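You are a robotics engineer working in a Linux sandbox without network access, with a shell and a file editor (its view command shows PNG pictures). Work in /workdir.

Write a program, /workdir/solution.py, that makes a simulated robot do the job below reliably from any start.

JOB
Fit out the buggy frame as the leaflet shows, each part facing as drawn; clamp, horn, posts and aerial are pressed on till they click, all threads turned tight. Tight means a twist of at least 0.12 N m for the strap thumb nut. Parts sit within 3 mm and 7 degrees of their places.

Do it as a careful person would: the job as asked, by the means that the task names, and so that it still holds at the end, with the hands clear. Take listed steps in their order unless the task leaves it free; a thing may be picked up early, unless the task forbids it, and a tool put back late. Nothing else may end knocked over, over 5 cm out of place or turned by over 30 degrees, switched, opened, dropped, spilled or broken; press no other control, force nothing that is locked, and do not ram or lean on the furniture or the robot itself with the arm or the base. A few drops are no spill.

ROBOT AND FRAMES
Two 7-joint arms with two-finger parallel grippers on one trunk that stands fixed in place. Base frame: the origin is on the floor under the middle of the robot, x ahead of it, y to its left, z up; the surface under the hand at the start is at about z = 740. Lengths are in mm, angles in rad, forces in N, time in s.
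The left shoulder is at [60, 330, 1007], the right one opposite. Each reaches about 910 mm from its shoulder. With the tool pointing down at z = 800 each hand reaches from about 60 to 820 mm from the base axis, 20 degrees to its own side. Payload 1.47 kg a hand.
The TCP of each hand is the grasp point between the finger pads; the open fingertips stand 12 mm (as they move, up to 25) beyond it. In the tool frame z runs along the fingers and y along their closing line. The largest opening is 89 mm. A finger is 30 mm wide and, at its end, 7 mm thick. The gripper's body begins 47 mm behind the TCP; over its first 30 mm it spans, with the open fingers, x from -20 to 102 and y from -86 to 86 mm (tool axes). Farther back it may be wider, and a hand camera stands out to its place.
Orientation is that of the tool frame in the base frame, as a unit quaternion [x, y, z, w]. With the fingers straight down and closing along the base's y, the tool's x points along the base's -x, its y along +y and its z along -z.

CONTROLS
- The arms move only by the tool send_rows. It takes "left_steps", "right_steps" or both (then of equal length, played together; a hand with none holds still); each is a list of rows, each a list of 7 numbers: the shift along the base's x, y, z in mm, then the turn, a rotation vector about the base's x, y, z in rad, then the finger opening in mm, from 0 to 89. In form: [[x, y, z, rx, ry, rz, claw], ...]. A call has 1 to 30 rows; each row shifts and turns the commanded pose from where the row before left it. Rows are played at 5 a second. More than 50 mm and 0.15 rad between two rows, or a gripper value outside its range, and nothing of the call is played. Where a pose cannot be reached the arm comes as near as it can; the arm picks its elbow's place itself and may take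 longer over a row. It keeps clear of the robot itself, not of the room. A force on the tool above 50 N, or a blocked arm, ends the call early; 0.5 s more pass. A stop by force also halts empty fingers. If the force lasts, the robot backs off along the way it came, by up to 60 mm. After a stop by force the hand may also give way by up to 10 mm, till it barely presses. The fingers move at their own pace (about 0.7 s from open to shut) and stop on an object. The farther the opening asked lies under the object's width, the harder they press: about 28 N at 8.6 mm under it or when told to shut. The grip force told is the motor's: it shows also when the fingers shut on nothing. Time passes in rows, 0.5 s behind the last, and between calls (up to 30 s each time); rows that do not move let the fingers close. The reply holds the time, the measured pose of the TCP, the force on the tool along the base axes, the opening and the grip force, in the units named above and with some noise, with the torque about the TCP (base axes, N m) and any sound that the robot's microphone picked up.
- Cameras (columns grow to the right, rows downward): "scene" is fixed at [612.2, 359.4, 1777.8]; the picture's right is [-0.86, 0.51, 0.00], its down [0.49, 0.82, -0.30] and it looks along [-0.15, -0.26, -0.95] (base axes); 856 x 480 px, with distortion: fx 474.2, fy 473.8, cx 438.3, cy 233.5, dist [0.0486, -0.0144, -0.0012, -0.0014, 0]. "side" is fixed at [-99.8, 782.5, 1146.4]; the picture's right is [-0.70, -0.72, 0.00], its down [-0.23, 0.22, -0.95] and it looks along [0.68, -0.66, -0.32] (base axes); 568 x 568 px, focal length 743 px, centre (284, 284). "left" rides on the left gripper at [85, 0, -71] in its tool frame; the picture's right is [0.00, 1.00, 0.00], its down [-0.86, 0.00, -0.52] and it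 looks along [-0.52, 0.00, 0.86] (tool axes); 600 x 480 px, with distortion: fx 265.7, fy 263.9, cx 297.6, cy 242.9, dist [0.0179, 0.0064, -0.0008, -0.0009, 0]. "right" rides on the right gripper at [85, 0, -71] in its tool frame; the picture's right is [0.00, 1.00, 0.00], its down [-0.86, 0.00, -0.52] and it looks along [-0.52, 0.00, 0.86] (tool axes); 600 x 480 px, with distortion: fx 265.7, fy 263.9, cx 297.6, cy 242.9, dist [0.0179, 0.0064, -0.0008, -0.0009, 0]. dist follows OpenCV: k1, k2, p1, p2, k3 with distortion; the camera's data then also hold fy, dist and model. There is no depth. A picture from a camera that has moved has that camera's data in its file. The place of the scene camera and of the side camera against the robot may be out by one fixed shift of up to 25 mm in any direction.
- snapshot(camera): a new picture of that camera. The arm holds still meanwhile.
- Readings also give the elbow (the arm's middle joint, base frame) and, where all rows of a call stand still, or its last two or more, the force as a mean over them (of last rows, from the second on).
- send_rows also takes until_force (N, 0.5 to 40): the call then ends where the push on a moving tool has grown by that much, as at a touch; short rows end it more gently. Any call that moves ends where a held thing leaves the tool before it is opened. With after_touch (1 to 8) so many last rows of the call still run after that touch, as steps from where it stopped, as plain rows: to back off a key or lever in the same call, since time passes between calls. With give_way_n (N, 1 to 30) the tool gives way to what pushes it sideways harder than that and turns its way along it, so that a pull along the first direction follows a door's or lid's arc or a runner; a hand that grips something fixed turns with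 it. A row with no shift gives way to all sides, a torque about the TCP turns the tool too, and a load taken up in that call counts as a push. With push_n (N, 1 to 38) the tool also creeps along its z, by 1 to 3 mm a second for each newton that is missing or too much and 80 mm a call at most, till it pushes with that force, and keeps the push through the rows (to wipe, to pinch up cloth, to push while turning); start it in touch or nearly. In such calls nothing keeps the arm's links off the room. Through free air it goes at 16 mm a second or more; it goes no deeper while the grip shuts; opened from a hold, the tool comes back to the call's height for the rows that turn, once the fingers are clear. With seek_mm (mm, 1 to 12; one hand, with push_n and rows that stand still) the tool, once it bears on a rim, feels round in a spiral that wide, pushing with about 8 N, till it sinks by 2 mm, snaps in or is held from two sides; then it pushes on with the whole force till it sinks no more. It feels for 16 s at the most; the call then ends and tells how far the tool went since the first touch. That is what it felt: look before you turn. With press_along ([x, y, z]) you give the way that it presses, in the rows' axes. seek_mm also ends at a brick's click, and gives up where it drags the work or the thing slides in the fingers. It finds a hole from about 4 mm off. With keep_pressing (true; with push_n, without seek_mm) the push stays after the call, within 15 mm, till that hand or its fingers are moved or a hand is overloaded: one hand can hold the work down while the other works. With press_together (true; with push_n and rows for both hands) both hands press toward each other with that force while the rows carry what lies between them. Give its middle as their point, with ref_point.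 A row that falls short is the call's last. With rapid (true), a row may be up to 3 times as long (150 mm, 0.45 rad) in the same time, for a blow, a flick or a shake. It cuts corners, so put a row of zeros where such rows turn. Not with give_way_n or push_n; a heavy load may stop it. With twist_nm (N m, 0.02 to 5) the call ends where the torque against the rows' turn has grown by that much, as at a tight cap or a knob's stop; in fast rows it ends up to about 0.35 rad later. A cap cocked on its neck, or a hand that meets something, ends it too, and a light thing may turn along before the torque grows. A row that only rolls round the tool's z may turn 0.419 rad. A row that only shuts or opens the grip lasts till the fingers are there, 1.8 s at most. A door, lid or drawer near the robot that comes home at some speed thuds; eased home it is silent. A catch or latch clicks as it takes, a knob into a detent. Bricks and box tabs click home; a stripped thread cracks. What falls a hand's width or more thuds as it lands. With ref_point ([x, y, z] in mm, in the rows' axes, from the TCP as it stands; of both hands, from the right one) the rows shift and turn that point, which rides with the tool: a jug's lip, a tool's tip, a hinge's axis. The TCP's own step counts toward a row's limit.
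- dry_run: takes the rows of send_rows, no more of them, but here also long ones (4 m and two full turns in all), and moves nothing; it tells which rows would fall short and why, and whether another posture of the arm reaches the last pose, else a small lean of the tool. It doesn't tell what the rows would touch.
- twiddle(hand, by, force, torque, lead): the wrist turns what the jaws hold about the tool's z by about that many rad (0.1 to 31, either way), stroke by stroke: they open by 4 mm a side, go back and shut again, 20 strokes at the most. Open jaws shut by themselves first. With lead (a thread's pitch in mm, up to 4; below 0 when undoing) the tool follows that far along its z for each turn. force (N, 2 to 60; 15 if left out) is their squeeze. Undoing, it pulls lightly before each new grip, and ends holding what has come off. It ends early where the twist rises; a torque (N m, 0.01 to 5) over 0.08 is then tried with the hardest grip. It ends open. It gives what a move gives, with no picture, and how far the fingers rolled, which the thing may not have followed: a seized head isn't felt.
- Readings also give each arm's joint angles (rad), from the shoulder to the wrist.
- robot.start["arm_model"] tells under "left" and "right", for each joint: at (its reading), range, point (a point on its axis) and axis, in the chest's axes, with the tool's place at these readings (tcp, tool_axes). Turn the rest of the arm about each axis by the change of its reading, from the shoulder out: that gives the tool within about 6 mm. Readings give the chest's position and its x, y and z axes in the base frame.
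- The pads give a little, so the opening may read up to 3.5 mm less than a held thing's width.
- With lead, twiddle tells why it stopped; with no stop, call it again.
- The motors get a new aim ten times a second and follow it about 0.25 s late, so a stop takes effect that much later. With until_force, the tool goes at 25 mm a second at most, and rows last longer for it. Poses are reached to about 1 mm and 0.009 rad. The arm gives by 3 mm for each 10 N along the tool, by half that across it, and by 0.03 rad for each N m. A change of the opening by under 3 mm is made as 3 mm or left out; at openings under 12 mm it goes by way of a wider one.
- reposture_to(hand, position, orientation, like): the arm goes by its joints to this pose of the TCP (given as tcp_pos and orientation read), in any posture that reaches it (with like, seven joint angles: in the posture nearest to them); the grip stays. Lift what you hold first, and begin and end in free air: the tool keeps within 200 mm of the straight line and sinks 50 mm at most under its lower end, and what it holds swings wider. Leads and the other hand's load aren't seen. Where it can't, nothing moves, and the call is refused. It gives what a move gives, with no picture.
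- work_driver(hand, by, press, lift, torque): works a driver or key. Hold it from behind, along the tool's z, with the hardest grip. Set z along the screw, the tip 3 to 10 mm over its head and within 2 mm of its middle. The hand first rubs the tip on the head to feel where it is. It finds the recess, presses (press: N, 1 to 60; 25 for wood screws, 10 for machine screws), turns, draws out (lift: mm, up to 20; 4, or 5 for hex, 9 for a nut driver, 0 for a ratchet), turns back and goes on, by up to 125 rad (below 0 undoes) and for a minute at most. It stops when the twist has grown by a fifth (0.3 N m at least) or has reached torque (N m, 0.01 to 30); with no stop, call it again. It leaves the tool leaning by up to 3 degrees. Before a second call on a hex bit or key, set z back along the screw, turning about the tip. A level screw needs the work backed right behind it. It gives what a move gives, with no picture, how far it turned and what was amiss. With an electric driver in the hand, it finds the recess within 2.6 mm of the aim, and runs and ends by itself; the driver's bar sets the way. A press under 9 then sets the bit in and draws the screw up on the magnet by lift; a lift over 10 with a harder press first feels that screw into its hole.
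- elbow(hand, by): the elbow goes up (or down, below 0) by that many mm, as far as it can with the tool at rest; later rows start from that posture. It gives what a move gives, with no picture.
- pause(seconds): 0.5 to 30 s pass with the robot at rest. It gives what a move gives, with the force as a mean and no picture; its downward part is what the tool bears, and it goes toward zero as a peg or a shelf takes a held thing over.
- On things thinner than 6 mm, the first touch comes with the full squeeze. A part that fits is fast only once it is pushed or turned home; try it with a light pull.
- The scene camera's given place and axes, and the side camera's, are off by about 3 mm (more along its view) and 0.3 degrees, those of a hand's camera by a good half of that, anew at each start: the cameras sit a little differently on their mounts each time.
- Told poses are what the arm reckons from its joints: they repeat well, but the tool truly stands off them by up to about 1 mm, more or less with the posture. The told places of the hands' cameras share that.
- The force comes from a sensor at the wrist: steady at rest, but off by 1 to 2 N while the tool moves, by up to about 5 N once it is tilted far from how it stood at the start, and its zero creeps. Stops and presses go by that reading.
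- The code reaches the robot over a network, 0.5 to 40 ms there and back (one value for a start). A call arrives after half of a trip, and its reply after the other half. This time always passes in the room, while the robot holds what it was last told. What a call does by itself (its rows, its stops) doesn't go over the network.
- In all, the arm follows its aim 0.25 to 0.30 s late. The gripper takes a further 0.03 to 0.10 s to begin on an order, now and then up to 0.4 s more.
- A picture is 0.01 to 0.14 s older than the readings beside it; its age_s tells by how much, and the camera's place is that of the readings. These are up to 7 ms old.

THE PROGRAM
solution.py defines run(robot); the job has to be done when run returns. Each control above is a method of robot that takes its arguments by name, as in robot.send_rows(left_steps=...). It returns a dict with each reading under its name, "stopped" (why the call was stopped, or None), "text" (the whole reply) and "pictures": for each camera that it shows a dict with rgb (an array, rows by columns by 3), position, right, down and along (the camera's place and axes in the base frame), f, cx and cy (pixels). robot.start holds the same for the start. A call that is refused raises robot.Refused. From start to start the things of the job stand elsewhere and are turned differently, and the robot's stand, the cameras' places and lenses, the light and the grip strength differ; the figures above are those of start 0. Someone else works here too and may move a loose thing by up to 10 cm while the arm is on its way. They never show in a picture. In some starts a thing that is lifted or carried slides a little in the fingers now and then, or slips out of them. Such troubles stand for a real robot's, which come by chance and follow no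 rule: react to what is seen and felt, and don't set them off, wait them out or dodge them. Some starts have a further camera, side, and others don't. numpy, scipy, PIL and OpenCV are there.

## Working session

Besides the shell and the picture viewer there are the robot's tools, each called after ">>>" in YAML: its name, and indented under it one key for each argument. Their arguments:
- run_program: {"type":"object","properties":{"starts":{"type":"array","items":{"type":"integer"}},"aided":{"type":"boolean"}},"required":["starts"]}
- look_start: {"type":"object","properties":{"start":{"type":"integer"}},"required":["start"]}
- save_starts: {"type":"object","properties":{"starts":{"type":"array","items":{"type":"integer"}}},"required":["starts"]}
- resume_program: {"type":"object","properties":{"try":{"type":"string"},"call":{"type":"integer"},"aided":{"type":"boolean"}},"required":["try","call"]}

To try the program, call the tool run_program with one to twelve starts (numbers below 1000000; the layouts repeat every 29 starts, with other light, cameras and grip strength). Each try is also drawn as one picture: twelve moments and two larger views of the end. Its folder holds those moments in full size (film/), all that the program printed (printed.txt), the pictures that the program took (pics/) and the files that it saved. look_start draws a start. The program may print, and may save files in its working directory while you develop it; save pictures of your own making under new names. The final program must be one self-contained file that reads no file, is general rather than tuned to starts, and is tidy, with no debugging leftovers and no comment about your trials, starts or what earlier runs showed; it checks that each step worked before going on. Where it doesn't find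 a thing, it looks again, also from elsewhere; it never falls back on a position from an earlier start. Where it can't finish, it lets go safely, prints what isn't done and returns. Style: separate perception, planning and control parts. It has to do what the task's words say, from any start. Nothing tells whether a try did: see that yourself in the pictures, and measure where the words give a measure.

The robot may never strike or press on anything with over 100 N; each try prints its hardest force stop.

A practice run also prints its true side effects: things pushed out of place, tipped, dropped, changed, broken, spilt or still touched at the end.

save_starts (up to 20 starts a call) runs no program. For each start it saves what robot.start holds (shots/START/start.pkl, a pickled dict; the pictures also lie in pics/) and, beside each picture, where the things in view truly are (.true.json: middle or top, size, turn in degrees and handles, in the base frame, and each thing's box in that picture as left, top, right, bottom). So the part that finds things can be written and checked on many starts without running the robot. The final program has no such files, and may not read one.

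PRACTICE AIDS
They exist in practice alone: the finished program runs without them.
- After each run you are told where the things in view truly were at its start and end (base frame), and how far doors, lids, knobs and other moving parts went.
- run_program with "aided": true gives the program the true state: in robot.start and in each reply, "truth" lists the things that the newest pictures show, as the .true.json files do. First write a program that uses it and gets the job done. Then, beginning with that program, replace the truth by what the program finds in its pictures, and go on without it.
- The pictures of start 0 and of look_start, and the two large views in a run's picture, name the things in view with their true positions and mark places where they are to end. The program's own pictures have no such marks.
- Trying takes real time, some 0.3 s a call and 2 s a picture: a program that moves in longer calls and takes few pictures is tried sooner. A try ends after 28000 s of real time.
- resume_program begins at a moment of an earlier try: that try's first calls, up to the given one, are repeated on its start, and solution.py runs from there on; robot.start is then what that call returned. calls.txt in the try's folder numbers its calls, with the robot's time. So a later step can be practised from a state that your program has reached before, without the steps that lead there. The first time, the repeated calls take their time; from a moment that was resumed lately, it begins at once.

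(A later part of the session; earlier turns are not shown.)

```bash
cd /workdir; ls dev/src 2>/dev/null; cat dev/src/a_geometry.py dev/src/b_models.py 2>/dev/null || cat src/a_geometry.py src/b_models.py
```

```text
a_geometry.py
b_models.py
c_vision.py
d_search.py
e_planning.py
"""Fits out the buggy frame as its leaflet shows.

The file has five parts: geometry, the models of the things, perception (finding things in
the hand cameras' pictures), planning (grips, postures and ways) and control (the job itself).
Lengths are in mm, angles in rad; a pose is a 4 x 4 matrix.
"""
import copy
import functools
import itertools
from dataclasses import dataclass, field

import cv2
import numpy as np
from scipy.spatial.transform import Rotation

# ======================================================================================
# Geometry
# ======================================================================================

X, Y, Z = np.eye(3)


def unit(v):
    v = np.asarray(v, float)
    return v / np.maximum(np.linalg.norm(v, axis=-1, keepdims=True), 1e-12)


def turn(rotvec):
    return Rotation.from_rotvec(rotvec).as_matrix()


def rotvec_of(matrix):
    return Rotation.from_matrix(matrix).as_rotvec()


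def pose(position=(0, 0, 0), axes=None):
    result = np.eye(4)
    result[:3, 3] = position
    if axes is not None:
        result[:3, :3] = axes
    return result


def flat_pose(x, y, z, yaw=0.0):
    return pose((x, y, z), turn(Z * yaw))


def inverse(p):
    return pose(-p[:3, :3].T @ p[:3, 3], p[:3, :3].T)


def carry(p, points):
    """The points, given in the axes of pose p, in the axes that p is given in."""
    return np.asarray(points, float) @ p[:3, :3].T + p[:3, 3]


def shifted(p, by):
    return pose(p[:3, 3] + by, p[:3, :3])


def turned(p, rotvec, about):
    rotation = turn(rotvec)
    return pose(about + rotation @ (p[:3, 3] - about), rotation @ p[:3, :3])


def yaw_of(p):
    return np.arctan2(p[1, 0] - p[0, 1], p[0, 0] + p[1, 1])


def angle_between(a, b):
    """The angle of the turn that takes pose a to pose b."""
    return np.arccos(np.clip((np.trace(a[:3, :3].T @ b[:3, :3]) - 1) / 2, -1, 1))


def wrapped(angle, period=2 * np.pi):
    return (angle + period / 2) % period - period / 2


@dataclass
class Solid:
    """A convex solid between two like outlines; its edges are looked for if it is sharp."""
    colour: str
    bottom: np.ndarray
    top: np.ndarray
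    sharp: bool = True


def slab(colour, outline, low, high, axis=2, sharp=True):
    rings = [np.insert(np.array(outline, float), axis, level, axis=1) for level in (low, high)]
    return Solid(colour, *rings, sharp=sharp)


def box(colour, x0, x1, y0, y1, z0, z1, sharp=True):
    return slab(colour, [(x0, y0), (x1, y0), (x1, y1), (x0, y1)], z0, z1, sharp=sharp)


def rod(colour, start, end, radius, end_radius=None, sides=20, sharp=True):
    along = unit(np.subtract(end, start))
    first = unit(np.cross(Y if abs(along[1]) < 0.9 else X, along))
    angles = np.arange(sides) * 2 * np.pi / sides
    ring = np.outer(np.cos(angles), first) + np.outer(np.sin(angles), np.cross(along, first))
    ring *= 2 / (1 + np.cos(np.pi / sides))
    return Solid(colour, start + ring * radius, end + ring * (end_radius or radius), sharp)


def peg(colour, x, y, low, high, radius, end_radius=None, sides=20, sharp=True):
    return rod(colour, (x, y, low), (x, y, high), radius, end_radius, sides, sharp)


def mirrored(half):
    """An outline from its half on one side of the first axis."""
    return list(half) + [(a, -b) for a, b in reversed(half) if b]


class Shape:
    """A rigid set of convex solids, with points spread along its edges and over its faces."""

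    def __init__(self, solids, spacing=2.0):
        self.solids = solids
        self.corners = np.vstack([np.vstack([s.bottom, s.top]) for s in solids])
        self.middle = (self.corners.min(0) + self.corners.max(0)) / 2
        self.radius = np.linalg.norm(self.corners - self.middle, axis=1).max()
        self.planes = [self._planes(s) for s in solids]
        rings = [np.vstack([s.bottom, s.top]) for s in solids]
        self.lows = np.array([r.min(0) for r in rings])
        self.highs = np.array([r.max(0) for r in rings])
        self.colours = np.array([COLOUR_NAMES.index(s.colour) for s in solids])
        self._spread_edges(spacing)
        self._spread_skin(1.5 * spacing)
        self.grain = np.clip(np.sqrt(len(self.skin)) * spacing / 35, 0.7, 6)

    @staticmethod
    def _planes(solid):
        """Outward normals and offsets: the sides first, then the bottom and the top."""
        bottom, top = solid.bottom, solid.top
        sides = np.cross(np.roll(bottom, -1, 0) - bottom, top - bottom)
        cap = np.cross(bottom - bottom[0], np.roll(bottom, -1, 0) - bottom[0]).sum(0)
        normals = unit(np.vstack([sides, cap, cap]))
        anchors = np.vstack([bottom, bottom[0], top[0]])
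        inside = (bottom.mean(0) + top.mean(0)) / 2
        normals *= np.sign(((anchors - inside) * normals).sum(1))[:, None]
        return normals, (anchors * normals).sum(1)

    def _spread_edges(self, spacing):
        rows = [np.zeros((0, 13))]
        for index, (solid, (normals, _)) in enumerate(zip(self.solids, self.planes)):
            count = len(solid.bottom) if solid.sharp else 0
            for i in range(count):
                j = (i + 1) % count
                for a, b, other in ((solid.bottom[i], solid.bottom[j], count),
                                    (solid.top[i], solid.top[j], count + 1),
                                    (solid.bottom[i], solid.top[i], (i - 1) % count)):
                    length = np.linalg.norm(b - a)
                    if length > 0.5:
                        n = max(1, int(length / spacing))
                        points = a + np.outer((np.arange(n) + 0.5) / n, b - a)
                        rest = np.r_[(b - a) / length, normals[i], normals[other], index]
                        rows.append(np.hstack([points, np.tile(rest, (n, 1))]))
        rows = np.vstack(rows)
        self.edge_points, self.edge_runs = rows[:, 0:3], rows[:, 3:6]
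        self.edge_faces = rows[:, 6:9], rows[:, 9:12]
        self.edge_solids = rows[:, 12].astype(int)

    def _spread_skin(self, spacing):
        points, normals, colours = [], [], []
        for solid, (faces, _), colour in zip(self.solids, self.planes, self.colours):
            count = len(solid.bottom)
            patches = [(solid.bottom[i - 1], solid.bottom[i], solid.top[i - 1], solid.top[i],
                        faces[(i - 1) % count]) for i in range(count)]
            for ring, face in ((solid.bottom, faces[-2]), (solid.top, faces[-1])):
                patches += [(ring[i], ring[i + 1], ring[-i - 1], ring[-i - 2], face)
                            for i in range((count - 1) // 2)]
            for a, b, c, d, face in patches:
                n = int(max(np.linalg.norm(b - a), np.linalg.norm(d - c)) / spacing) + 1
                m = int(max(np.linalg.norm(c - a), np.linalg.norm(d - b)) / spacing) + 1
                u, v = [g.reshape(-1, 1) for g in np.meshgrid((np.arange(n) + 0.5) / n,
                                                              (np.arange(m) + 0.5) / m)]
                points.append((a + u * (b - a)) * (1 - v) + (c + u * (d - c)) * v)
                normals.append(np.tile(face, (n * m, 1)))
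                colours.append(np.full(n * m, colour))
        points, normals, colours = np.vstack(points), np.vstack(normals), np.hstack(colours)
        cells = np.hstack([np.floor(points / spacing), np.round(normals), colours[:, None]])
        keep = np.unique(cells, axis=0, return_index=True)[1]
        keep = keep[self.distance(points[keep] + 0.03 * normals[keep], 0.1) > 0]
        self.skin, self.skin_normals, self.skin_colours = points[keep], normals[keep], colours[keep]

    def distance(self, points, within):
        """How far each point lies outside the shape (a little less at corners), up to within."""
        result = np.full(len(points), float(within))
        if len(points):
            near = np.all((self.lows - within < points.max(0)) & (self.highs + within > points.min(0)), 1)
            for index in np.flatnonzero(near):
                normals, offsets = self.planes[index]
                result = np.minimum(result, (points @ normals.T - offsets).max(1))
        return result

    def cast(self, origin, rays):
        """For each ray from origin the distance to the first solid met, and that solid."""
        depth, which = np.full(len(rays), np.inf), np.full(len(rays), -1)
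        to = (self.lows + self.highs) / 2 - origin
        reach = ((self.highs - self.lows) ** 2).sum(1) / 4
        near = (to ** 2).sum(1) - np.maximum(rays @ to.T, 0) ** 2 < reach
        for index in np.flatnonzero(near.any(0)):
            some = np.flatnonzero(near[:, index])
            normals, offsets = self.planes[index]
            slope = rays[some] @ normals.T
            at = (offsets - normals @ origin) / np.where(np.abs(slope) < 1e-9, 1e-9, slope)
            enter = np.where(slope <= -1e-9, at, -np.inf).max(1)
            leave = np.where(slope > -1e-9, at, np.inf).min(1)
            first = (enter < leave) & (enter > 0) & (enter < depth[some])
            depth[some[first]], which[some[first]] = enter[first], index
        return depth, which


# ======================================================================================
# Models of the things
# ======================================================================================

# Each colour as it looks in even light, and how much darker and brighter it may be lit.
PALETTE = {
    "table": ((170, 150, 115), 0.5, 1.4), "black": ((58, 57, 55), 0.3, 1.7),
    "plate": ((130, 135, 137), 0.55, 1.2), "steel": ((175, 175, 172), 0.4, 1.5),
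    "white": ((185, 182, 173), 0.6, 1.4), "red": ((175, 45, 42), 0.4, 1.5),
    "green": ((52, 112, 58), 0.45, 1.6), "orange": ((190, 102, 42), 0.5, 1.4),
    "purple": ((105, 68, 145), 0.35, 1.5), "yellow": ((185, 150, 42), 0.45, 1.4),
    "blue": ((42, 92, 160), 0.4, 1.5), "lime": ((160, 170, 45), 0.5, 1.4),
    "brass": ((165, 120, 50), 0.5, 1.4), "board": ((140, 105, 70), 0.55, 1.2),
    "hole": ((20, 20, 20), 0.0, 3.0), "finger": ((35, 34, 32), 0.3, 1.7),
}
COLOUR_NAMES = list(PALETTE)
COLOURS = np.array([colour for colour, _, _ in PALETTE.values()], float)
# Colour steps are weighed so that a change of hue counts for more than a shadow.
_SHADE = unit(COLOURS[0])
CONTRAST = 2.0 * np.eye(3) - 1.3 * np.outer(_SHADE, _SHADE)


def block(colour, x, y, length, width, low, high, sharp=True):
    return box(colour, x - length / 2, x + length / 2, y - width / 2, y + width / 2, low, high, sharp)


def walls(colour, x, y, length, width, low, high, thick=2.5):
    """Four walls round a pocket of the given inner size."""
    return [wall for side in (0.5, -0.5) for wall in (
        block(colour, x, y + side * (width + thick), length + 2 * thick, thick, low, high),
        block(colour, x + side * (length + thick), y, thick, width, low, high))]


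def chamfered(a, b, cut):
    return mirrored([(a, b - cut), (a - cut, b), (cut - a, b), (-a, b - cut)])


def hole(x, y, level, radius):
    return peg("hole", x, y, level - 0.1, level + 0.1, radius, sides=12)


def frame_solids():
    """The buggy frame: x points to its front, z is the height over the table."""
    solids = [slab("plate", mirrored([(106.6, 18), (95.6, 56), (71.6, 73), (-91, 73), (-111, 58)]), 0, 3.3),
              box("plate", -150, 165, -20, 20, 0, 3.3, sharp=False),
              slab("black", mirrored([(200, 40), (176, 44), (160, 20.3)]), 0, 3.3),
              rod("blue", (-107, 0, 8.8), (107, 0, 8.8), 2.2),
              block("blue", -107.8, 37.6, 3.6, 36.8, 3.3, 40.2),
              block("green", -12, 36, 29.6, 27.6, 3.3, 3.6),
              block("orange", 30, 36, 21.8, 25.6, 3.3, 3.6),
              block("purple", 73, 36, 35.8, 15.4, 3.3, 3.6),
              peg("black", 58, 63, 3.3, 11.6, 6.4), peg("black", 58, 63, 11.6, 18.2, 2.1)]
    for x, y, length, width, top in ((-66, 38, 51.5, 37.5, 11.6), (-12, 36, 35.5, 33.5, 9.8),
                                     (30, 36, 27.5, 31.5, 9.8), (73, 36, 41.5, 21.5, 9.8),
                                     (0, -38, 133.5, 47.5, 10.9), (-66, 12, 17.3, 9, 10.3),
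                                     (-66, 64, 17.3, 9, 10.3)):
        solids += walls("black", x, y, length, width, 3.3, top)
    for end in (1, -1):
        axle = 128.5 * end
        solids += [peg("black", 78 * end, -38, 3.3, 27.2, 4.35), peg("steel", 78 * end, -38, 27.2, 39.2, 2.5),
                   peg("steel", 186, 28 * end, 3.3, 35, 2.5), block("black", axle, 0, 44, 38.2, 3.3, 29.1)]
        solids += walls("black", axle, 0, 6.5, 31.5, 29.1, 37.9)
        for side in (1, -1):
            solids += [peg("steel", axle + k * 15.1, side * 12.1, 29.1, 31.3, 2.3, sides=12) for k in (1, -1)]
            solids += [slab("black", [(axle + dx, side * y) for dx, y in ((-23, 20), (23, 20), (9, 82), (-9, 82))],
                            4, 28, sharp=False),
                       rod("blue", (axle, side * 82, 16), (axle, side * 97, 16), 6, sharp=False)]
    return solids


def stay_solids(colour, height):
    wing = [(16, 11.5), (42, height - 11.4), (42, height - 2.6), (39.4, height)]
    return [block(colour, 0, 0, 5, 30, 0, 11.5),
            slab(colour, wing + [(-y, z) for y, z in reversed(wing)], -2.5, 2.5, axis=0)]


@dataclass
class Kind:
    """A sort of thing: how it looks, how it may lie, and where it can be pinched.

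    rests are the directions that may point down, the usual one first. It looks the same in so
    many turns about its z (ROUND for any). A pinch is a point, a closing line and a width.
    """
    solids: list
    key: str
    rests: list
    turns: int = 1
    pinches: list = ()
    spacing: float = 1.5

    def shape(self):
        return Shape(self.solids, self.spacing)

    def variants(self, place):
        return [place @ flat_pose(0, 0, 0, 2 * np.pi * k / self.turns) for k in range(self.turns)]

    def resting(self, down, x, y, level, yaw):
        """Its pose with that direction down and its middle over x, y."""
        axes = turn(Z * yaw) @ Rotation.align_vectors([-Z], [down])[0].as_matrix()
        middle = axes @ self.shape.middle
        return pose((x - middle[0], y - middle[1], level - (self.shape.corners @ axes[2]).min()), axes)


ROUND = 24
KINDS = {
    "frame": Kind(frame_solids(), "plate", [-Z], spacing=2.0),
    "rack": Kind([block("board", 0, 0, 108, 220, 0, 8)], "board", [-Z], 2, spacing=2.0),
    "cradle": Kind([block("board", 0, 0, 82, 62, 0, 8)], "board", [-Z], 2, spacing=2.0),
    "servo": Kind([block("purple", 0, 0, 40, 20, 0, 25.6), block("black", 0, 0, 40, 20, 25.6, 35),
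                   peg("black", 10, 0, 35, 37.7, 6.4), peg("brass", 10, 0, 37.7, 43.5, 2.7, sides=12)],
                  "purple", [-Z, Y, -Y, X, -X], 1, [((0, 0, 22), Y, 20), ((0, 0, 22), X, 40)]),
    "receiver": Kind([block("orange", 0, 0, 26, 30, 0, 18)]
                     + [block("black", x, y, 2.9, 6.9, 18, 18.1)
                        for x in (-7.5, -2.5, 2.5, 7.5) for y in (9.5, -9.5)],
                     "orange", [-Z, Y, X, Z], 2, [((0, 0, 11), Y, 30), ((0, 0, 11), X, 26)]),
    "controller": Kind([block("green", 0, 0, 34, 32, 0, 16.5)]
                       + [block("steel", 0, 4.06 * k, 28, 1.5, 16.5, 23) for k in range(-3, 4)],
                       "green", [-Z, Y, X, Z], 2, [((0, 0, 11), Y, 32), ((0, 0, 11), X, 34)]),
    "motor": Kind([peg("steel", 0, 0, -24.5, 16, 18, sides=32), peg("red", 0, 0, 16, 24.5, 18, sides=32),
                   peg("brass", 0, 0, -37.5, -30.5, 5.5, sides=12)],
                  "red", [-X, Z], ROUND, [((0, 0, 0), Y, 36)]),
    "pack": Kind([block("yellow", 0, 0, 119.4, 46, 0, 23), block("black", 0, 0, 99.6, 29.8, 23, 23.1)]
                 + [block("black", x, 0, 6.3, 46, 0, 23) for x in (62.85, -62.85)],
                 "yellow", [-Z, Y, Z], 2, [((0, 0, 14), Y, 46), ((0, 0, 11.5), Z, 23)]),
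    "horn": Kind([peg("red", 0, 0, 0, 12.3, 6.8, sides=24), box("red", -3, 3, -24.6, -5, 7.7, 11.9),
                  peg("steel", 0, 0, 12.3, 13.8, 2.2, sides=10), peg("steel", 0, -20.8, 11.9, 16.5, 1.9, sides=8),
                  hole(0, 0, 0, 3.3)],
                 "red", [(1, -0.156, 0), (-1, -0.156, 0), -Z, (0, -0.16, 1)], 1,
                 [((0, 0, 7), X, 13.6), ((0, -8.9, 9), Y, 31.4), ((0, 0, 6.9), Z, 13.8)], spacing=1.0),
    "clamp": Kind([block("yellow", 0, 0, 15.6, 59.6, 37.6, 45.7)]
                  + [block("yellow", 0, y, 15.6, 7.6, 0.3, 37.6) for y in (26, -26)],
                  "yellow", [X, -Z, Z, Y], 2, [((0, 0, 34), Y, 60), ((0, 0, 42), X, 16)]),
    "buffer": Kind([slab("black", mirrored([(22.8, 8), (19, 25.6), (8.9, 44.9), (-7.1, 61.8), (-18, 61.8)]), 0, 17.8),
                    hole(0, 28, 17.8, 3.5), hole(0, -28, 17.8, 3.5)],
                   "black", [-Z, -X], 1, [((2.4, 0, 10), X, 40.8), ((2.4, 0, 8.9), Z, 17.8)]),
    "strap": Kind([slab("white", chamfered(88, 9, 4), 0, 5.2), block("white", 0, 0, 51, 7.2, 5.2, 17.5),
                   hole(78, 0, 5.2, 3), hole(-78, 0, 5.2, 3)],
                  "white", [-Z, (0, 1, 0.44), Z], 2, [((0, 0, 12), Y, 7.2), ((0, 0, 12), X, 51)]),
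    "brace": Kind([slab("white", chamfered(12, 45, 5), 0, 4.2), block("white", 0, 0, 7, 26.8, 4.2, 15.5),
                   hole(0, 28, 4.2, 3.5), hole(0, -28, 4.2, 3.5)],
                  "white", [-Z, (1, 0, 0.75), Z], 2, [((0, 0, 10), X, 7), ((0, 0, 10), Y, 26.8)]),
    "nut": Kind([peg("red", 0, 0, 3, 11.5, 10.9, sides=28), peg("red", 0, 0, 0, 3, 7), hole(0, 0, 11.5, 2.8),
                 hole(0, 0, 0, 2.8)], "red", [-Z, Z, X], ROUND, [((0, 0, 7.5), Y, 21.8)], spacing=1.0),
    "tall stay": Kind(stay_solids("blue", 52), "blue", [-Z, X], 2, [((0, 0, 40), X, 5)]),
    "short stay": Kind(stay_solids("red", 38), "red", [-Z, X], 2, [((0, 0, 27), X, 5)]),
    "post": Kind([peg("black", 0, 0, 0, 16.6, 6.9), peg("black", 0, 0, 16.6, 20, 6.9, 3.45),
                  peg("black", 0, 0, 20, 55.3, 3.45, sides=16), peg("black", 0, 0, 55.3, 59.5, 3.45, 2, sides=16)],
                 "black", [-Z, (1, 0, 0.09)], ROUND, [((0, 0, 10), Y, 13.8), ((0, 0, 36), Y, 6.9)], spacing=1.0),
    "aerial": Kind([peg("lime", 0, 0, 0, 17, 6.2), peg("lime", 0, 0, 17, 21, 6.2, 1.5),
                    peg("lime", 0, 0, 21, 89.6, 1.5, sides=12), peg("black", 0, 0, 89.6, 96.7, 2.4, sides=12)],
                   "lime", [-Z, (1, 0, 0.048)], ROUND, [((0, 0, 10), Y, 12.4), ((0, 0, 42), Y, 3)], spacing=1.0),
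}


def finger_outline(half_width, tip, cut):
    return [(-half_width, -38), (half_width, -38), (half_width, tip - cut), (half_width - cut, tip),
            (cut - half_width, tip), (-half_width, tip - cut)]


# A finger has its origin at the tip of its pad's face; a knuckle swings about the x axis.
FINGER = Shape([slab("finger", finger_outline(14.4, -1.8, 1.7), -0.1, 1.9, axis=1),
                slab("finger", finger_outline(15.9, -0.7, 2.4), 1.9, 6.7, axis=1),
                box("finger", -7.9, 7.9, 6.7, 13.6, -45, -9.1)], 1.5)
LINK = Shape([slab("finger", [(4, -39), (15, -39), (49, -72), (42, -80), (20, -66), (4, -50)], -8, 8, axis=0,
                   sharp=False)], 4.0)
KNUCKLE = Shape([box("finger", -15, 15, 0, 62, -7, 7, sharp=False)], 4.0)
PALM = Shape([Solid("white", *[np.array([(x, 50, z), (x, -50, z), (-x, -50, z), (-x, 50, z)], float)
                               for x, z in ((24, -48), (38, -100))], sharp=False)], 4.0)
CASING = Shape([box("white", -40, 40, -48, 48, -185, -100, sharp=False),
                box("black", -56, -30, -17, 17, -121, -83, sharp=False),
                slab("black", [(102, -61), (70, -78), (30, -130), (36, -150), (118, -88)], -19, 19, axis=1,
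                     sharp=False)], 5.0)


def fingertip(opening):
    """How far the fingertips stand beyond the TCP."""
    return np.sqrt(55 ** 2 - (opening / 2 - 8.95) ** 2) - 29.6


def gripper_bodies(tool, opening):
    """The two fingers, then the rest of the gripper that its own camera sees."""
    sides = [tool, tool @ flat_pose(0, 0, 0, np.pi)]
    tips = [side @ pose((0, opening / 2, fingertip(opening))) for side in sides]
    swing = pose((0, 20, -74.5), turn(X * np.arccos((opening / 2 - 8.95) / 55)))
    return ([(FINGER, tip) for tip in tips] + [(LINK, tip) for tip in tips]
            + [(KNUCKLE, side @ swing) for side in sides] + [(PALM, tool)])


def merged(bodies):
    """One shape from several bodies (shape, pose)."""
    return Shape([Solid(s.colour, carry(place, s.bottom), carry(place, s.top), s.sharp)
                  for shape, place in bodies for s in shape.solids], 1.5)
```

```bash
cd /workdir; cat dev/src/c_vision.py dev/src/d_search.py
```

```text
# ======================================================================================
# Perception
# ======================================================================================

def told_place(picture):
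    u, _, v = np.linalg.svd(np.array([picture["right"], picture["down"], picture["along"]]).T)
    return pose(picture["position"], u @ v)


class Camera:
    """A hand's camera: where it sits on the tool, and how it shows the table's colour."""

    def __init__(self, picture, tool):
        self.told = self.mount = inverse(tool) @ told_place(picture)
        self.table = np.array([157.0, 140.0, 108.0])
        self.window = 0.13

    def balanced(self, rgb):
        """The picture with the table top brought to its usual colour."""
        some = rgb[:440:4, ::4].reshape(-1, 3) + 1.0
        off = np.abs(some / some[:, 1:2] - self.table / self.table[1]).max(1)
        table = some[(off < self.window) & (some[:, 1] > 70)]
        if len(table) > 300:
            brightness = np.median(table[:, 1])
            if self.window > 0.1:
                self.table, self.window = np.median(table, 0), 0.05
            self.table = self.table * brightness / self.table[1]
        return (rgb * (COLOURS[0] / self.table)).astype(np.float32)

    def calibrate(self, views):
        """Finds the camera's true place from the outline of the open fingers in its views."""
        fingers = merged(gripper_bodies(np.eye(4), np.mean([view.opening for view in views])))
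        still = [copy.copy(view) for view in views]
        for view in still:
            view.place = self.mount
        fit = fit_pose(fingers, np.eye(4), still, (2.5, 2.5, 2.5, 0.003, 0.003, 0.003),
                       pivot=self.mount[:3, 3], reach=14)
        self.mount = inverse(fit.place) @ self.mount
        for view in views:
            view.place = view.tool @ self.mount
        return fit


def colour_distance(rgb, name):
    colour, darkest, brightest = PALETTE[name]
    colour = np.float32(colour)
    shade = np.clip(rgb @ (colour / (colour @ colour)), darkest, brightest)
    return np.linalg.norm(rgb - shade[..., None] * colour, axis=-1)


class View:
    """One picture of a hand's camera, with that camera's place and the gripper before it."""

    def __init__(self, picture, camera, opening):
        self.rgb = camera.balanced(np.asarray(picture["rgb"]))
        self.focal = np.array([picture["f"], picture.get("fy", picture["f"])])
        self.centre = np.array([picture["cx"], picture["cy"]])
        self.lens = np.array(picture.get("dist", np.zeros(5)), float)
        self.tool = told_place(picture) @ inverse(camera.told)
        self.place = self.tool @ camera.mount
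        self.opening = opening
        self.gripper = gripper_bodies(self.tool, opening)
        self._matches = {}

    @property
    def eye(self):
        return self.place[:3, 3]

    def project(self, points):
        local = (points - self.eye) @ self.place[:3, :3]
        depth = np.maximum(local[..., 2], 1.0)
        x, y = local[..., 0] / depth, local[..., 1] / depth
        k1, k2, p1, p2, k3 = self.lens
        r2 = np.minimum(x * x + y * y, 3.0)
        radial = 1 + r2 * (k1 + r2 * (k2 + r2 * k3))
        bent = np.stack([x * radial + 2 * p1 * x * y + p2 * (r2 + 2 * x * x),
                         y * radial + 2 * p2 * x * y + p1 * (r2 + 2 * y * y)], -1)
        return bent * self.focal + self.centre

    def rays(self, pixels):
        plain = ((np.asarray(pixels, float) - self.centre) / self.focal).reshape(-1, 1, 2)
        plain = cv2.undistortPoints(plain, np.eye(3), self.lens).reshape(-1, 2)
        return unit(np.c_[plain, np.ones(len(plain))]) @ self.place[:3, :3].T

    def on_level(self, pixels, height):
        rays = self.rays(pixels)
        return self.eye + rays * ((height - self.eye[2]) / np.minimum(rays[:, 2], -1e-3))[:, None]

    def holds(self, pixels, margin=2):
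        size = np.array(self.rgb.shape[1::-1])
        return np.all((pixels >= margin) & (pixels <= size - 1 - margin), -1)

    def sample(self, pixels, image=None, mode=cv2.INTER_CUBIC):
        pixels = np.asarray(pixels, np.float32)
        return cv2.remap(self.rgb if image is None else image, pixels[..., 0], pixels[..., 1], mode,
                         borderMode=cv2.BORDER_REPLICATE)

    def covered(self, bodies, margin):
        """The pixels that the bodies (shape, pose) cover, and so many more round them."""
        mask = np.zeros(self.rgb.shape[:2], np.uint8)
        for shape, place in bodies:
            for solid in shape.solids:
                corners = carry(place, np.vstack([solid.bottom, solid.top]))
                corners = corners[(corners - self.eye) @ self.place[:3, 2] > 3]
                if len(corners):
                    hull = cv2.convexHull(np.clip(self.project(corners), -9999, 9999).astype(np.int32))
                    cv2.fillConvexPoly(mask, hull, 1)
        return cv2.dilate(mask, np.ones((2 * margin + 1,) * 2, np.uint8)).astype(np.float32)

    def open(self):
        """1 where the picture shows the room, 0 where it shows the gripper."""
        return np.pad(1 - self.covered(self.gripper, 3)[1:-1, 1:-1], 1)

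    def _nearest(self):
        smooth = cv2.GaussianBlur(self.rgb, (0, 0), 0.6)
        return smooth, functools.reduce(np.minimum, (colour_distance(smooth, name) for name in PALETTE))

    def match(self, name):
        """How much each pixel looks like a colour of the palette, from 0 to 1."""
        if name not in self._matches:
            smooth, nearest = self._nearest
            softness = 3 + 0.045 * smooth.max(-1)
            self._matches[name] = np.exp((nearest - colour_distance(smooth, name)) / softness)
        return self._matches[name]

    def read(self, image, points):
        """The values of an image of this view at a grid of points in the room."""
        return self.sample(self.project(points), image, cv2.INTER_LINEAR)


def cast(bodies, origin, rays):
    """First hits of rays on bodies (shape, pose): distance, colour and the body's number."""
    depth = np.full(len(rays), np.inf)
    colour, body = np.zeros(len(rays), int), np.full(len(rays), -1)
    for index, (shape, place) in enumerate(bodies):
        to = carry(place, shape.middle) - origin
        if (to @ to - np.maximum(rays @ to, 0) ** 2 < shape.radius ** 2).any():
            hit, solid = shape.cast(carry(inverse(place), origin), rays @ place[:3, :3])
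            first = hit < depth
            depth[first], colour[first], body[first] = hit[first], shape.colours[solid[first]], index
    return depth, colour, body


class Outline:
    """The points of a shape's outline that a view shows, and the colour step across each."""

    def __init__(self, view, shape, place, others, most=700):
        eye = carry(inverse(place), view.eye)
        fronts = [((eye - shape.edge_points) * face).sum(1) > 0 for face in shape.edge_faces]
        chosen = np.flatnonzero(fronts[0] != fronts[1])
        chosen = chosen[view.holds(view.project(carry(place, shape.edge_points[chosen])), 4)]
        if len(chosen) > 2 * most:
            chosen = chosen[np.linspace(0, len(chosen) - 1, 2 * most).astype(int)]
        local = shape.edge_points[chosen]
        points, runs = carry(place, local), shape.edge_runs[chosen] @ place[:3, :3].T
        pixels = view.project(points)
        along = unit(view.project(points + 0.1 * runs) - pixels)
        across = np.c_[along[:, 1], -along[:, 0]]
        sights = unit(points - view.eye)
        outward = unit(np.cross(runs, sights))
        bulge = (shape.edge_faces[0][chosen] + shape.edge_faces[1][chosen]) @ place[:3, :3].T
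        outward *= np.sign((outward * bulge).sum(1))[:, None]
        across *= np.sign(((view.project(points + 0.1 * outward) - pixels) * across).sum(1))[:, None]
        distance = np.linalg.norm(points - view.eye, axis=1)
        pixel = (distance / view.focal[0])[:, None]
        rays = [unit(points + side * pixel * outward - view.eye) for side in (-0.3, 0.3, -1.2, 1.6)]
        depth, colour, body = [a.reshape(4, -1) for a in
                               cast([(shape, place)] + list(others), view.eye, np.vstack(rays))]
        keep = ((body[0] == 0) & (colour[0] == shape.colours[shape.edge_solids[chosen]])
                & (depth[0] > distance - 2.5) & (depth[1] > distance - 1.5)
                & (colour[0] == colour[2]) & (colour[1] == colour[3]))
        step = (COLOURS[colour[0]] - COLOURS[colour[1]]) @ CONTRAST.T
        size = np.linalg.norm(step, axis=1)
        keep &= size > 25
        self.view, self.chosen = view, chosen[keep]
        self.local, self.across, self.pixels = local[keep], across[keep], pixels[keep]
        self.filter = (step[keep] / size[keep, None] ** 2) @ CONTRAST
        self.size = size[keep]

    def strengths(self, reach):
        """How well the picture shows each colour step, at half pixels across the outline."""
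        steps = np.arange(-2 * reach - 2, 2 * reach + 3) / 2
        along = np.c_[-self.across[:, 1], self.across[:, 0]]
        line = self.pixels[:, None] + steps[:, None] * self.across[:, None]
        colours = sum(self.view.sample(line + side * along[:, None]) for side in (-0.8, 0, 0.8)) / 3
        profile = np.einsum("nsc,nc->ns", colours, self.filter)
        return (profile[:, :-4] + profile[:, 1:-3] - profile[:, 3:-1] - profile[:, 4:]) / 2

    def offsets(self, strengths, expected, window):
        """The place of the best step near the expected one, and how much it can be trusted."""
        reach = (strengths.shape[1] - 1) / 4
        steps = np.arange(strengths.shape[1]) / 2 - reach
        peaks = np.zeros_like(strengths)
        inner = strengths[:, 1:-1]
        peaks[:, 1:-1] = np.where((inner > strengths[:, :-2]) & (inner >= strengths[:, 2:]), inner, 0)
        best = (peaks * np.exp(-0.5 * ((steps - expected[:, None]) / window) ** 2)).argmax(1)
        best = np.clip(best, 1, len(steps) - 2)
        rows = np.arange(len(best))
        left, mid, right = (strengths[rows, best + k] for k in (-1, 0, 1))
        fine = np.clip(0.5 * (left - right) / np.minimum(left - 2 * mid + right, -1e-6), -1, 1)
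        height = peaks[rows, best]
        trust = np.clip((height - 0.08) / 0.2, 0, 1) * np.clip(height * self.size / 25, 0, 1)
        return steps[best] + fine / 2, trust

    def slopes(self, place, pivot, axes):
        """Pixels across the outline for each mm along, and each rad about, the given axes."""
        points = carry(place, self.local)
        base = self.view.project(points)
        pull = np.stack([((self.view.project(points + 0.01 * a) - base) * self.across).sum(1) * 100
                         for a in np.eye(3)], 1)
        return np.hstack([pull @ axes, np.cross(points - pivot, pull) @ axes])


@dataclass
class Fit:
    place: np.ndarray
    share: float = 0.0  # of the outline that was found where the pose puts it
    count: int = 0      # outline points in view


def fit_pose(shape, start, views, freedom, others=(), axes=np.eye(3), pivot=None, reach=8):
    """Moves a shape till its outline lies on the edges in the views.

    freedom says how far it may be off along (mm) and about (rad) the three axes, and
    others holds, for each view, the bodies that may hide it or lie behind it.
    """
    freedom = np.maximum(np.array(freedom, float), 1e-6)
    pivot = shape.middle if pivot is None else pivot
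    place, moved, fit = start, np.zeros(6), Fit(start)
    for stage_reach, window in ((reach, 2.0), (4, 1.5), (3, 1.2), (3, 1.0)):
        about = carry(place, pivot)
        outlines = [Outline(v, shape, place, o) for v, o in zip(views, others or [()] * len(views))]
        outlines = [o for o in outlines if len(o.local)]
        if sum(len(o.local) for o in outlines) < 8:
            return Fit(place)
        strengths = [o.strengths(stage_reach) for o in outlines]
        slopes = [o.slopes(place, about, axes) for o in outlines]
        jacobian = np.vstack(slopes)
        step = np.zeros(6)
        if stage_reach > 4:
            step = best_step(np.vstack(strengths), jacobian, freedom, stage_reach)
        for _ in range(5):
            found = [o.offsets(s, j @ step, window) for o, s, j in zip(outlines, strengths, slopes)]
            offset, trust = (np.hstack(a) for a in zip(*found))
            miss = offset - jacobian @ step
            weight = trust / (1 + (miss / (0.5 * window)) ** 2) ** 2
            weight *= 4 / (1 + len(weight) / 150)
            normal = jacobian.T @ (jacobian * weight[:, None]) + np.diag(freedom ** -2)
            step = np.linalg.solve(normal, jacobian.T @ (weight * offset) - moved / freedom ** 2)
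        moved += step
        place = shifted(turned(place, axes @ step[3:], about), axes @ step[:3])
        miss = np.abs(offset - jacobian @ step)
        fit = Fit(place, float(np.mean((trust > 0.3) & (miss < 1.0))), len(miss))
    return fit


def best_step(strengths, jacobian, freedom, reach):
    """Of a grid of small moves, the one that brings most of the outline onto its edges."""
    if len(strengths) > 300:
        some = np.linspace(0, len(strengths) - 1, 300).astype(int)
        strengths, jacobian = strengths[some], jacobian[some]
    scaled = jacobian * freedom
    _, sizes, ways = np.linalg.svd(scaled / np.sqrt(len(scaled)), full_matrices=False)
    spans = np.minimum(2 * sizes[:3], 0.7 * reach)
    ticks = [np.linspace(-s, s, 2 * int(s / 0.7) + 1) * (s >= 0.7) / max(size, 1e-9)
             for s, size in zip(spans, sizes)]
    grid = np.stack(np.meshgrid(*ticks), -1).reshape(-1, 3) @ ways[:3]
    at = np.rint(2 * (grid @ scaled.T + reach)).astype(int)
    padded = np.pad(np.clip(strengths, 0, 0.45), ((0, 0), (1, 1)))
    scores = padded[np.arange(len(strengths)), np.clip(at + 1, 0, padded.shape[1] - 1)].mean(1)
    return grid[np.argmax(scores * (1 - 0.02 * (grid ** 2).sum(1)))] * freedom


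@dataclass(eq=False)
class Thing:
    name: str
    place: np.ndarray = None
    score: float = 0.0
    seated: bool = False

    @property
    def kind(self):
        return KINDS[self.name]

    @property
    def body(self):
        return self.kind.shape, self.place

    @property
    def middle(self):
        return carry(self.place, self.kind.shape.middle)


def likeness(shape, places, view, span=0.0):
    """Of poses with one middle, slid level by up to span, the one most like the view in colour.

    Gives that likeness, from 0 to 1, and the pose.
    """
    middle = carry(places[0], shape.middle)
    sight, distance = unit(middle - view.eye), np.linalg.norm(middle - view.eye)
    first = unit(np.cross(view.place[:3, 1], sight))
    pitch = max(shape.grain, 0.7 * distance / view.focal[0])
    inner = int(shape.radius / np.sqrt(max(1 - (shape.radius / distance) ** 2, 0.4)) / pitch) + 4
    slide = int(span / pitch)
    ticks = np.arange(-inner - slide, inner + slide + 1) * pitch
    grid = middle + ticks[None, :, None] * first + ticks[:, None, None] * np.cross(sight, first)
    core = grid[slide:len(grid) - slide, slide:len(grid) - slide]
    rays = unit(core - view.eye).reshape(-1, 3)
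    seen = view.read(view.open, grid)
    matches = {colour: seen * view.read(view.match(COLOUR_NAMES[colour]), grid) + (1 - seen) * 0.4
               for colour in set(shape.colours)}
    best = -1.0, places[0]
    for place in places:
        _, colours, bodies = cast([(shape, place)], view.eye, rays)
        colours = np.where(bodies == 0, colours, -1).reshape(core.shape[:2])
        scores, total = 0, 1e-9
        for colour, match in matches.items():
            patch = np.uint8(colours == colour)
            if patch.any():
                ring = cv2.dilate(patch, np.ones((3, 3)), iterations=3) * (colours < 0)
                weight = np.sqrt(patch.sum())
                template = patch / patch.sum() - 0.7 * ring / max(ring.sum(), 1)
                scores += weight * cv2.matchTemplate(match, np.float32(template), cv2.TM_CCORR)
                total += weight
        scores = np.atleast_2d(scores / total)
        row, column = np.unravel_index(scores.argmax(), scores.shape)
        if scores.max() > best[0]:
            ray = grid[inner + row, inner + column] - view.eye
            best = scores.max(), shifted(place, view.eye + ray * (middle[2] - view.eye[2]) / ray[2] - middle)
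    return best


def best_views(points, views, most):
    """The views that show the points best: whole, near and from above."""
    merits = []
    for view in views:
        sight = points.mean(0) - view.eye
        shown = view.read(view.open, points[None]).mean() * (sight @ view.place[:3, 2] > 0)
        merits.append((shown > 0.4) * shown ** 3 * -sight[2] / (sight @ sight))
    return [views[i] for i in np.argsort(merits)[::-1][:most] if merits[i] > 0]


def few_points(shape, place, count=40):
    return carry(place, shape.skin[::len(shape.skin) // count + 1])


LYING = (3, 3, 0.2, 0.002, 0.002, 0.08)
LEANING = (3, 3, 4, 0.2, 0.2, 0.1)


def judged(thing, views, others, freedom):
    """The thing fitted to the views together, with a score from 0 to 1 for its outline and colours."""
    shape = thing.kind.shape
    fit = fit_pose(shape, thing.place, views, freedom, [view.gripper + others for view in views])
    colours = np.mean([likeness(shape, [fit.place], view)[0] for view in views])
    return Thing(thing.name, fit.place, np.sqrt(fit.share * max(colours, 0)))


class Chart:
    """A grid of square cells over the table."""

    def __init__(self, cell):
        self.cell, self.corner = cell, np.array([120.0, -760.0])
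        self.size = int(900 / cell), int(1380 / cell)
        self.centres = self.corner + cell * (np.dstack(np.indices(self.size)) + 0.5)

    def index(self, points):
        cells = ((points[..., :2] - self.corner) / self.cell).astype(int)
        return np.clip(cells[..., 0], 0, self.size[0] - 1), np.clip(cells[..., 1], 0, self.size[1] - 1)

    def at_level(self, level):
        return np.dstack([self.centres, np.broadcast_to(level, self.size)])

    def grown(self, image, by):
        width = 2 * int(round(by / self.cell)) + 1
        return cv2.dilate(image, cv2.getStructuringElement(cv2.MORPH_ELLIPSE, (width, width)))

    def blurred(self, image, by):
        return cv2.GaussianBlur(image, (0, 0), by / self.cell)

    def heights(self, bodies, level):
        """The height of the highest body over each cell."""
        heights = np.full(self.size, level, np.float32)
        for shape, place in bodies:
            points = carry(place, shape.skin)
            np.maximum.at(heights, self.index(points), points[:, 2])
        return heights


ROUGH, FINE = Chart(4.0), Chart(1.0)


def search(name, rests, views, region, levels, known, most):
    """Things of a kind that the views show in a region of the rough chart, the likeliest first.

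    levels holds the height that a thing would rest at over each cell, known the other bodies.
    """
    kind, guesses = KINDS[name], []
    shape = kind.shape
    unknown = [view.open * (1 - view.covered(known, 1)) for view in views]
    evidences = {}
    for down in rests:
        lying = kind.resting(down, 0, 0, 0, 0)
        keyed = carry(lying, shape.skin[shape.skin_colours == COLOUR_NAMES.index(kind.key)])
        height = 5 * round(np.median(keyed[:, 2]) / 5)
        if height not in evidences:
            grid = ROUGH.at_level(levels + height)
            evidences[height] = region * (
                sum(view.read(view.match(kind.key) * mask, grid) for view, mask in zip(views, unknown))
                / np.maximum(sum(view.read(view.open, grid) for view in views), 1))
        reach = np.linalg.norm(carry(lying, shape.corners)[:, :2], axis=1).max()
        spread = max(0.8 * np.sqrt(keyed[:, :2].var(0).sum()), 5)
        bumps = ROUGH.blurred(evidences[height], spread) - ROUGH.blurred(evidences[height], 2 * spread)
        peaks = np.argwhere((bumps == ROUGH.grown(bumps, 8)) & (bumps > max(0.02, 0.15 * bumps.max())))
        period = 2 * np.pi
        if abs(unit(down)[2]) > 0.999:
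            period /= kind.turns if kind.turns < ROUND else np.inf
        yaws = np.linspace(0, period, int(period * reach / (3 * shape.grain)) + 1, endpoint=False)
        for cell in sorted(map(tuple, peaks), key=lambda cell: -bumps[cell])[:most]:
            places = [kind.resting(down, *ROUGH.centres[cell], levels[cell], yaw) for yaw in yaws]
            for view in best_views(few_points(shape, places[0]), views, 1):
                score, place = likeness(shape, places, view, 0.4 * reach + np.hypot(*keyed.mean(0)[:2]) + 8)
                guesses.append(Thing(name, place, score))
    guesses.sort(key=lambda thing: -thing.score)
    found = []
    for guess in guesses[:5]:
        near = best_views(few_points(shape, guess.place), views, 3)
        if near and guess.score > max(0.25, 0.6 * guesses[0].score):
            fits = [judged(guess, [view], known, LYING) for view in near]
            found.append(Thing(name, max(fits, key=lambda thing: thing.score).place,
                               np.mean([thing.score for thing in fits])))
    return sorted(found, key=lambda thing: -thing.score)


class Scene:
    """What is known of the table and of the things on it."""

    def __init__(self, views, level):
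        self.level, self.things = level, []
        grid = ROUGH.at_level(level)
        seen = sum(view.read(view.open, grid) for view in views)
        share = sum(view.read(view.open * view.match("table"), grid) for view in views) / np.maximum(seen, 1)
        bare = cv2.morphologyEx(np.uint8(share > 0.3), cv2.MORPH_OPEN, np.ones((4, 4)))
        _, labels, stats, _ = cv2.connectedComponentsWithStats(bare)
        largest = np.uint8(labels == 1 + stats[1:, cv2.CC_STAT_AREA].argmax())
        self.top = cv2.fillConvexPoly(np.zeros_like(bare), cv2.convexHull(cv2.findNonZero(largest)), 1)
        self.bare, self.share = largest, share
```

```bash
cd /workdir; cat dev/src/e_planning.py dev/lib.py; cat solution.py; ls runs out | head -100
```

```text
# ======================================================================================
# Planning
# ======================================================================================

DOWN = np.diag([-1.0, 1.0, -1.0])


def tool_pose(position, yaw, lean=(0, 0, 0)):
    """A pose of the tool: turned by yaw from straight down, then leant by a rotation vector."""
    return pose(position, turn(lean) @ turn(Z * yaw) @ DOWN)


def lean_and_yaw(tool):
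    across = np.cross(-Z, tool[:3, 2])
    lean = unit(across) * np.arccos(np.clip(-tool[2, 2], -1, 1))
    return lean, yaw_of(turn(-lean) @ tool[:3, :3] @ DOWN)


class Arm:
    """The kinematics of one arm, in the postures that keep its elbow up."""

    def __init__(self, start, side):
        model = start["arm_model"][side]
        chest = pose(start["chest position"], np.array(start["chest axes"]).T)
        self.at = np.array(model["at"])
        self.low, self.high = (np.array(model["range"]) + [0.12, -0.12]).T
        self.points = carry(chest, model["point"])
        self.axes = unit(np.array(model["axis"]) @ chest[:3, :3].T)
        self.tool = chest @ pose(model["tcp"], np.array(model["tool_axes"]).T)
        self.shoulder = self.points[0]
        self.sense = np.sign(self.axes[0, 2])

    def forward(self, angles):
        """For many postures the tool's pose, and a point on each joint's axis and that axis."""
        moved = np.tile(np.eye(4), (len(angles), 1, 1))
        points, axes = [], []
        for point, axis, by in zip(self.points, self.axes, (angles - self.at).T):
            points.append(moved[:, :3, :3] @ point + moved[:, :3, 3])
            axes.append(moved[:, :3, :3] @ axis)
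            step = np.tile(np.eye(4), (len(angles), 1, 1))
            step[:, :3, :3] = turn(np.outer(by, axis))
            step[:, :3, 3] = point - step[:, :3, :3] @ point
            moved = moved @ step
        return moved @ self.tool, np.stack(points, 1), np.stack(axes, 1)

    def bearing(self, tools):
        """The direction from the shoulder to the wrist."""
        wrist = tools[..., :3, 3] - 250 * tools[..., :3, 2] - self.shoulder
        return np.arctan2(wrist[..., 1], wrist[..., 0])

    def solve(self, tools):
        """For many poses of the tool: the joint angles, the joints' places, and if they serve."""
        angles = np.tile([0, 0.1, 0, 1.7, 0, 1.2, 0], (len(tools), 1)).astype(float)
        angles[:, 0] = self.sense * self.bearing(tools)
        facing = np.arctan2(tools[:, 0, 1], -tools[:, 1, 1])
        angles[:, 6] = angles[:, 0] - self.sense * facing
        free = [0, 1, 3, 4, 5, 6]
        for _ in range(16):
            reached, points, axes = self.forward(angles)
            miss = np.hstack([tools[:, :3, 3] - reached[:, :3, 3],
                              300 * rotvec_of(tools[:, :3, :3] @ reached[:, :3, :3].transpose(0, 2, 1))])
            rates = np.dstack([np.cross(axes, reached[:, None, :3, 3] - points), 300 * axes])[:, free]
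            step = np.linalg.solve(rates @ rates.transpose(0, 2, 1) + 100 * np.eye(6),
                                   rates @ miss[..., None])[..., 0]
            angles[:, free] += step / np.maximum(np.abs(step).max(1, keepdims=True) / 0.5, 1)
        angles[:, 6] = wrapped(angles[:, 6])
        good = ((np.abs(miss).max(1) < 0.5) & np.all((angles > self.low) & (angles < self.high), 1)
                & (angles[:, 3] < 2.9) & (angles[:, 5] > 0.3) & (np.abs(angles[:, 4]) < 2.0)
                & (np.linalg.norm(points[:, 5] - self.shoulder, axis=1) < 640))
        return angles, points, good

    def winding(self, start, angles, goal, goal_angles):
        """The change of yaw from start to goal that keeps the last joint within its range."""
        rough = (self.sense * (angles[6] - goal_angles[6])
                 + wrapped(self.bearing(goal) - self.bearing(start)))
        return rough + wrapped(lean_and_yaw(goal)[1] - lean_and_yaw(start)[1] - rough)


def between(start, goal, winding=None, step=40.0):
    """Poses of the tool, one for each row, that lead evenly from start to goal."""
    (lean, yaw), (last_lean, last_yaw) = lean_and_yaw(start), lean_and_yaw(goal)
    winding = wrapped(last_yaw - yaw) if winding is None else winding
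    shift, tilt = goal[:3, 3] - start[:3, 3], last_lean - lean
    swing = np.hypot(winding, np.linalg.norm(tilt)) + 0.5 * np.linalg.norm(tilt)
    count = int(max(np.linalg.norm(shift) / step, swing / 0.14)) + 1
    return [tool_pose(start[:3, 3] + k * shift, yaw + k * winding, lean + k * tilt)
            for k in np.arange(1, count + 1) / count]
import glob,os,json,sys
for _f in sorted(glob.glob('/workdir/dev/src/*.py')):
    exec(compile(open(_f).read(),_f,'exec'))
def loadpic(path):
    p=json.load(open(path[:-4]+'.json')); p['rgb']=cv2.imread(path)[...,::-1].copy(); return p
def draw(view,shape,place,others=(),k=3,pad=15,im=None):
    o=Outline(view,shape,place,others)
    if not len(o.local): return np.zeros((10,10,3),np.uint8)
    off,tr=o.offsets(o.strengths(3),np.zeros(len(o.local)),1.2)
    lo=np.maximum(o.pixels.min(0)-pad,0).astype(int); hi=(o.pixels.max(0)+pad).astype(int)
    im=np.clip(255*(np.clip(view.rgb[lo[1]:hi[1],lo[0]:hi[0],::-1],0,255)/255)**0.75,0,255).astype(np.uint8)
    if k>20: k=k/max(im.shape[:2])
    im=cv2.resize(im,None,fx=k,fy=k,interpolation=cv2.INTER_CUBIC)
    for p,t,f in zip(o.pixels,tr,off):
        q=((p-lo+0.5)*k-0.5)
        cv2.circle(im,tuple(int(round(v)) for v in q),1,(0,255,0) if t>0.3 and abs(f)<1 else (255,0,255),-1)
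    return im
import pickle,time
np.set_printoptions(suppress=True,linewidth=200,precision=3)
def quat_pose(p,q): return pose(p,Rotation.from_quat(q).as_matrix())
def load_survey(s,run='012',verbose=False):
    st,log=pickle.load(open(f'/workdir/runs/{run}_start{s}/survey.pkl','rb')); views=[]; cams={}
    for h in ('left','right'):
        cam=cams[h]=Camera(st['pictures'][h],quat_pose(st[h+'_tcp_pos'],st[h+'_orientation']))
        vs=[View(p,cam,o) for side,p,T,o,q in log if side==h]
        fit=cam.calibrate([v for v in vs if v.opening>88])
        for v in vs: v.place=v.tool@cam.mount
        C=inverse(cam.told)@cam.mount
        if verbose: print(s,h,'share',round(fit.share,2),fit.count,'corr',C[:3,3],rotvec_of(C[:3,:3])*1000,'mount',cam.mount[:3,3])
        views+=vs
    return st,views,cams
TRUE={'servo':'steering servo','receiver':'receiver','controller':'speed controller','motor':'buggy motor','pack':'drive pack','horn':'servo horn','clamp':'motor clamp','buffer':'front buffer','strap':'pack strap','brace':'buffer brace','nut':'strap thumb nut','tall stay':'tall blue damper stay','short stay':'short red damper stay','post':'body post'}
def truth(s):
    T={}
    for f in glob.glob(f'/workdir/shots/{s%29}/pics/000_*.true.json'):
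        for t in json.load(open(f))['things']: T[(t['name'],tuple(t['centre']))]=t
    return list(T.values())
def off_truth(th,T):
    c=[t for t in T if t['name']==TRUE.get(th.name)]
    if not c: return f'{th.middle.round(0)} {np.degrees(yaw_of(th.place)):.0f}'
    t=min(c,key=lambda t:np.linalg.norm(th.middle-t['centre'])); d=np.linalg.norm(th.middle-t['centre'])
    return f'{d:.1f}'
import sys; sys.path.insert(0,'/workdir/dev')
from lib import *
import pickle
class H:
    def __init__(s,robot,side):
        s.robot,s.side=robot,side; s.arm=Arm(robot.start,side); s.read(robot.start); s.claw=89
    def read(s,r):
        s.pose=pose(r[s.side+'_tcp_pos'],Rotation.from_quat(r[s.side+'_orientation']).as_matrix()); s.angles=np.array(r[s.side+'_joint angles']); s.opening=r[s.side+'_opening']; s.r=r
    def move(s,tools,claw=None,**kw):
        s.claw=s.claw if claw is None else claw
        rows=[list(b[:3,3]-a[:3,3])+list(rotvec_of(b[:3,:3]@a[:3,:3].T))+[s.claw] for a,b in zip([s.pose]+tools,tools)]
        for i in range(0,len(rows),30): s.read(s.robot.send_rows(**{s.side+'_steps':rows[i:i+30]},**kw))
    def go(s,goal,claw=None):
        q,_,ok=s.arm.solve(goal[None]); w=s.arm.winding(s.pose,s.angles,goal,q[0])
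        s.move(between(s.pose,goal,w)+[goal],claw)
        e=np.linalg.norm(s.pose[:3,3]-goal[:3,3])
        if e>3 or not ok[0] or s.r['stopped']: print('short',s.side,ok,e,s.r['stopped'],s.angles,q[0].round(2))
def run(robot):
    hands={k:H(robot,k) for k in ('left','right')}; log=[]
    def park(h,sg): return tool_pose((300,sg*500,1040),np.pi)
    hands['right'].go(tool_pose((330,-480,1040),0))
    for side,sg in (('left',1),('right',-1)):
        h=hands[side]
        for x,y,z,yaw,lean,claw in ((380,130,980,0,0,89),(380,390,980,0.6,0,30),(540,300,1000,1.57,0,89),(540,50,1000,1.57,0,60),(590,130,1040,3.14,0.42,15),(590,400,1040,3.14,0.42,89)):
            h.go(tool_pose((x,sg*y,z),sg*yaw,(0,-lean,0)),claw)
            p=robot.snapshot(camera=side)['pictures'][side]
            log.append((side,p,h.pose,h.opening,h.angles))
        h.go(park(h,sg),89) if sg>0 else 0
    st={k:v for k,v in robot.start.items()}
    st['pictures']={k:v for k,v in st['pictures'].items() if k in hands}
    pickle.dump((st,log),open('survey.pkl','wb'))
out:
frame.pkl
joint.pkl
lay0.png
lay1.png
leaf1.png
leaf2.png
leaf3.png
leaf4.png
leaf5.png
leaf6.png
leaf7.png
leaf8.png
leaf9.png
leafb2.png
leafb3.png
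leafb5.png
leafb6.png
leafb8.png
leafb9.png
m1.png
m2.png

runs:
003_start0
004_start0
005_start0
006_start0
007_start0
008_start0
009_start0
010_start0
011_start0
011_start6
012_start0
012_start22
012_start24
012_start28
012_start3
012_start4
012_start6
012_start7
```

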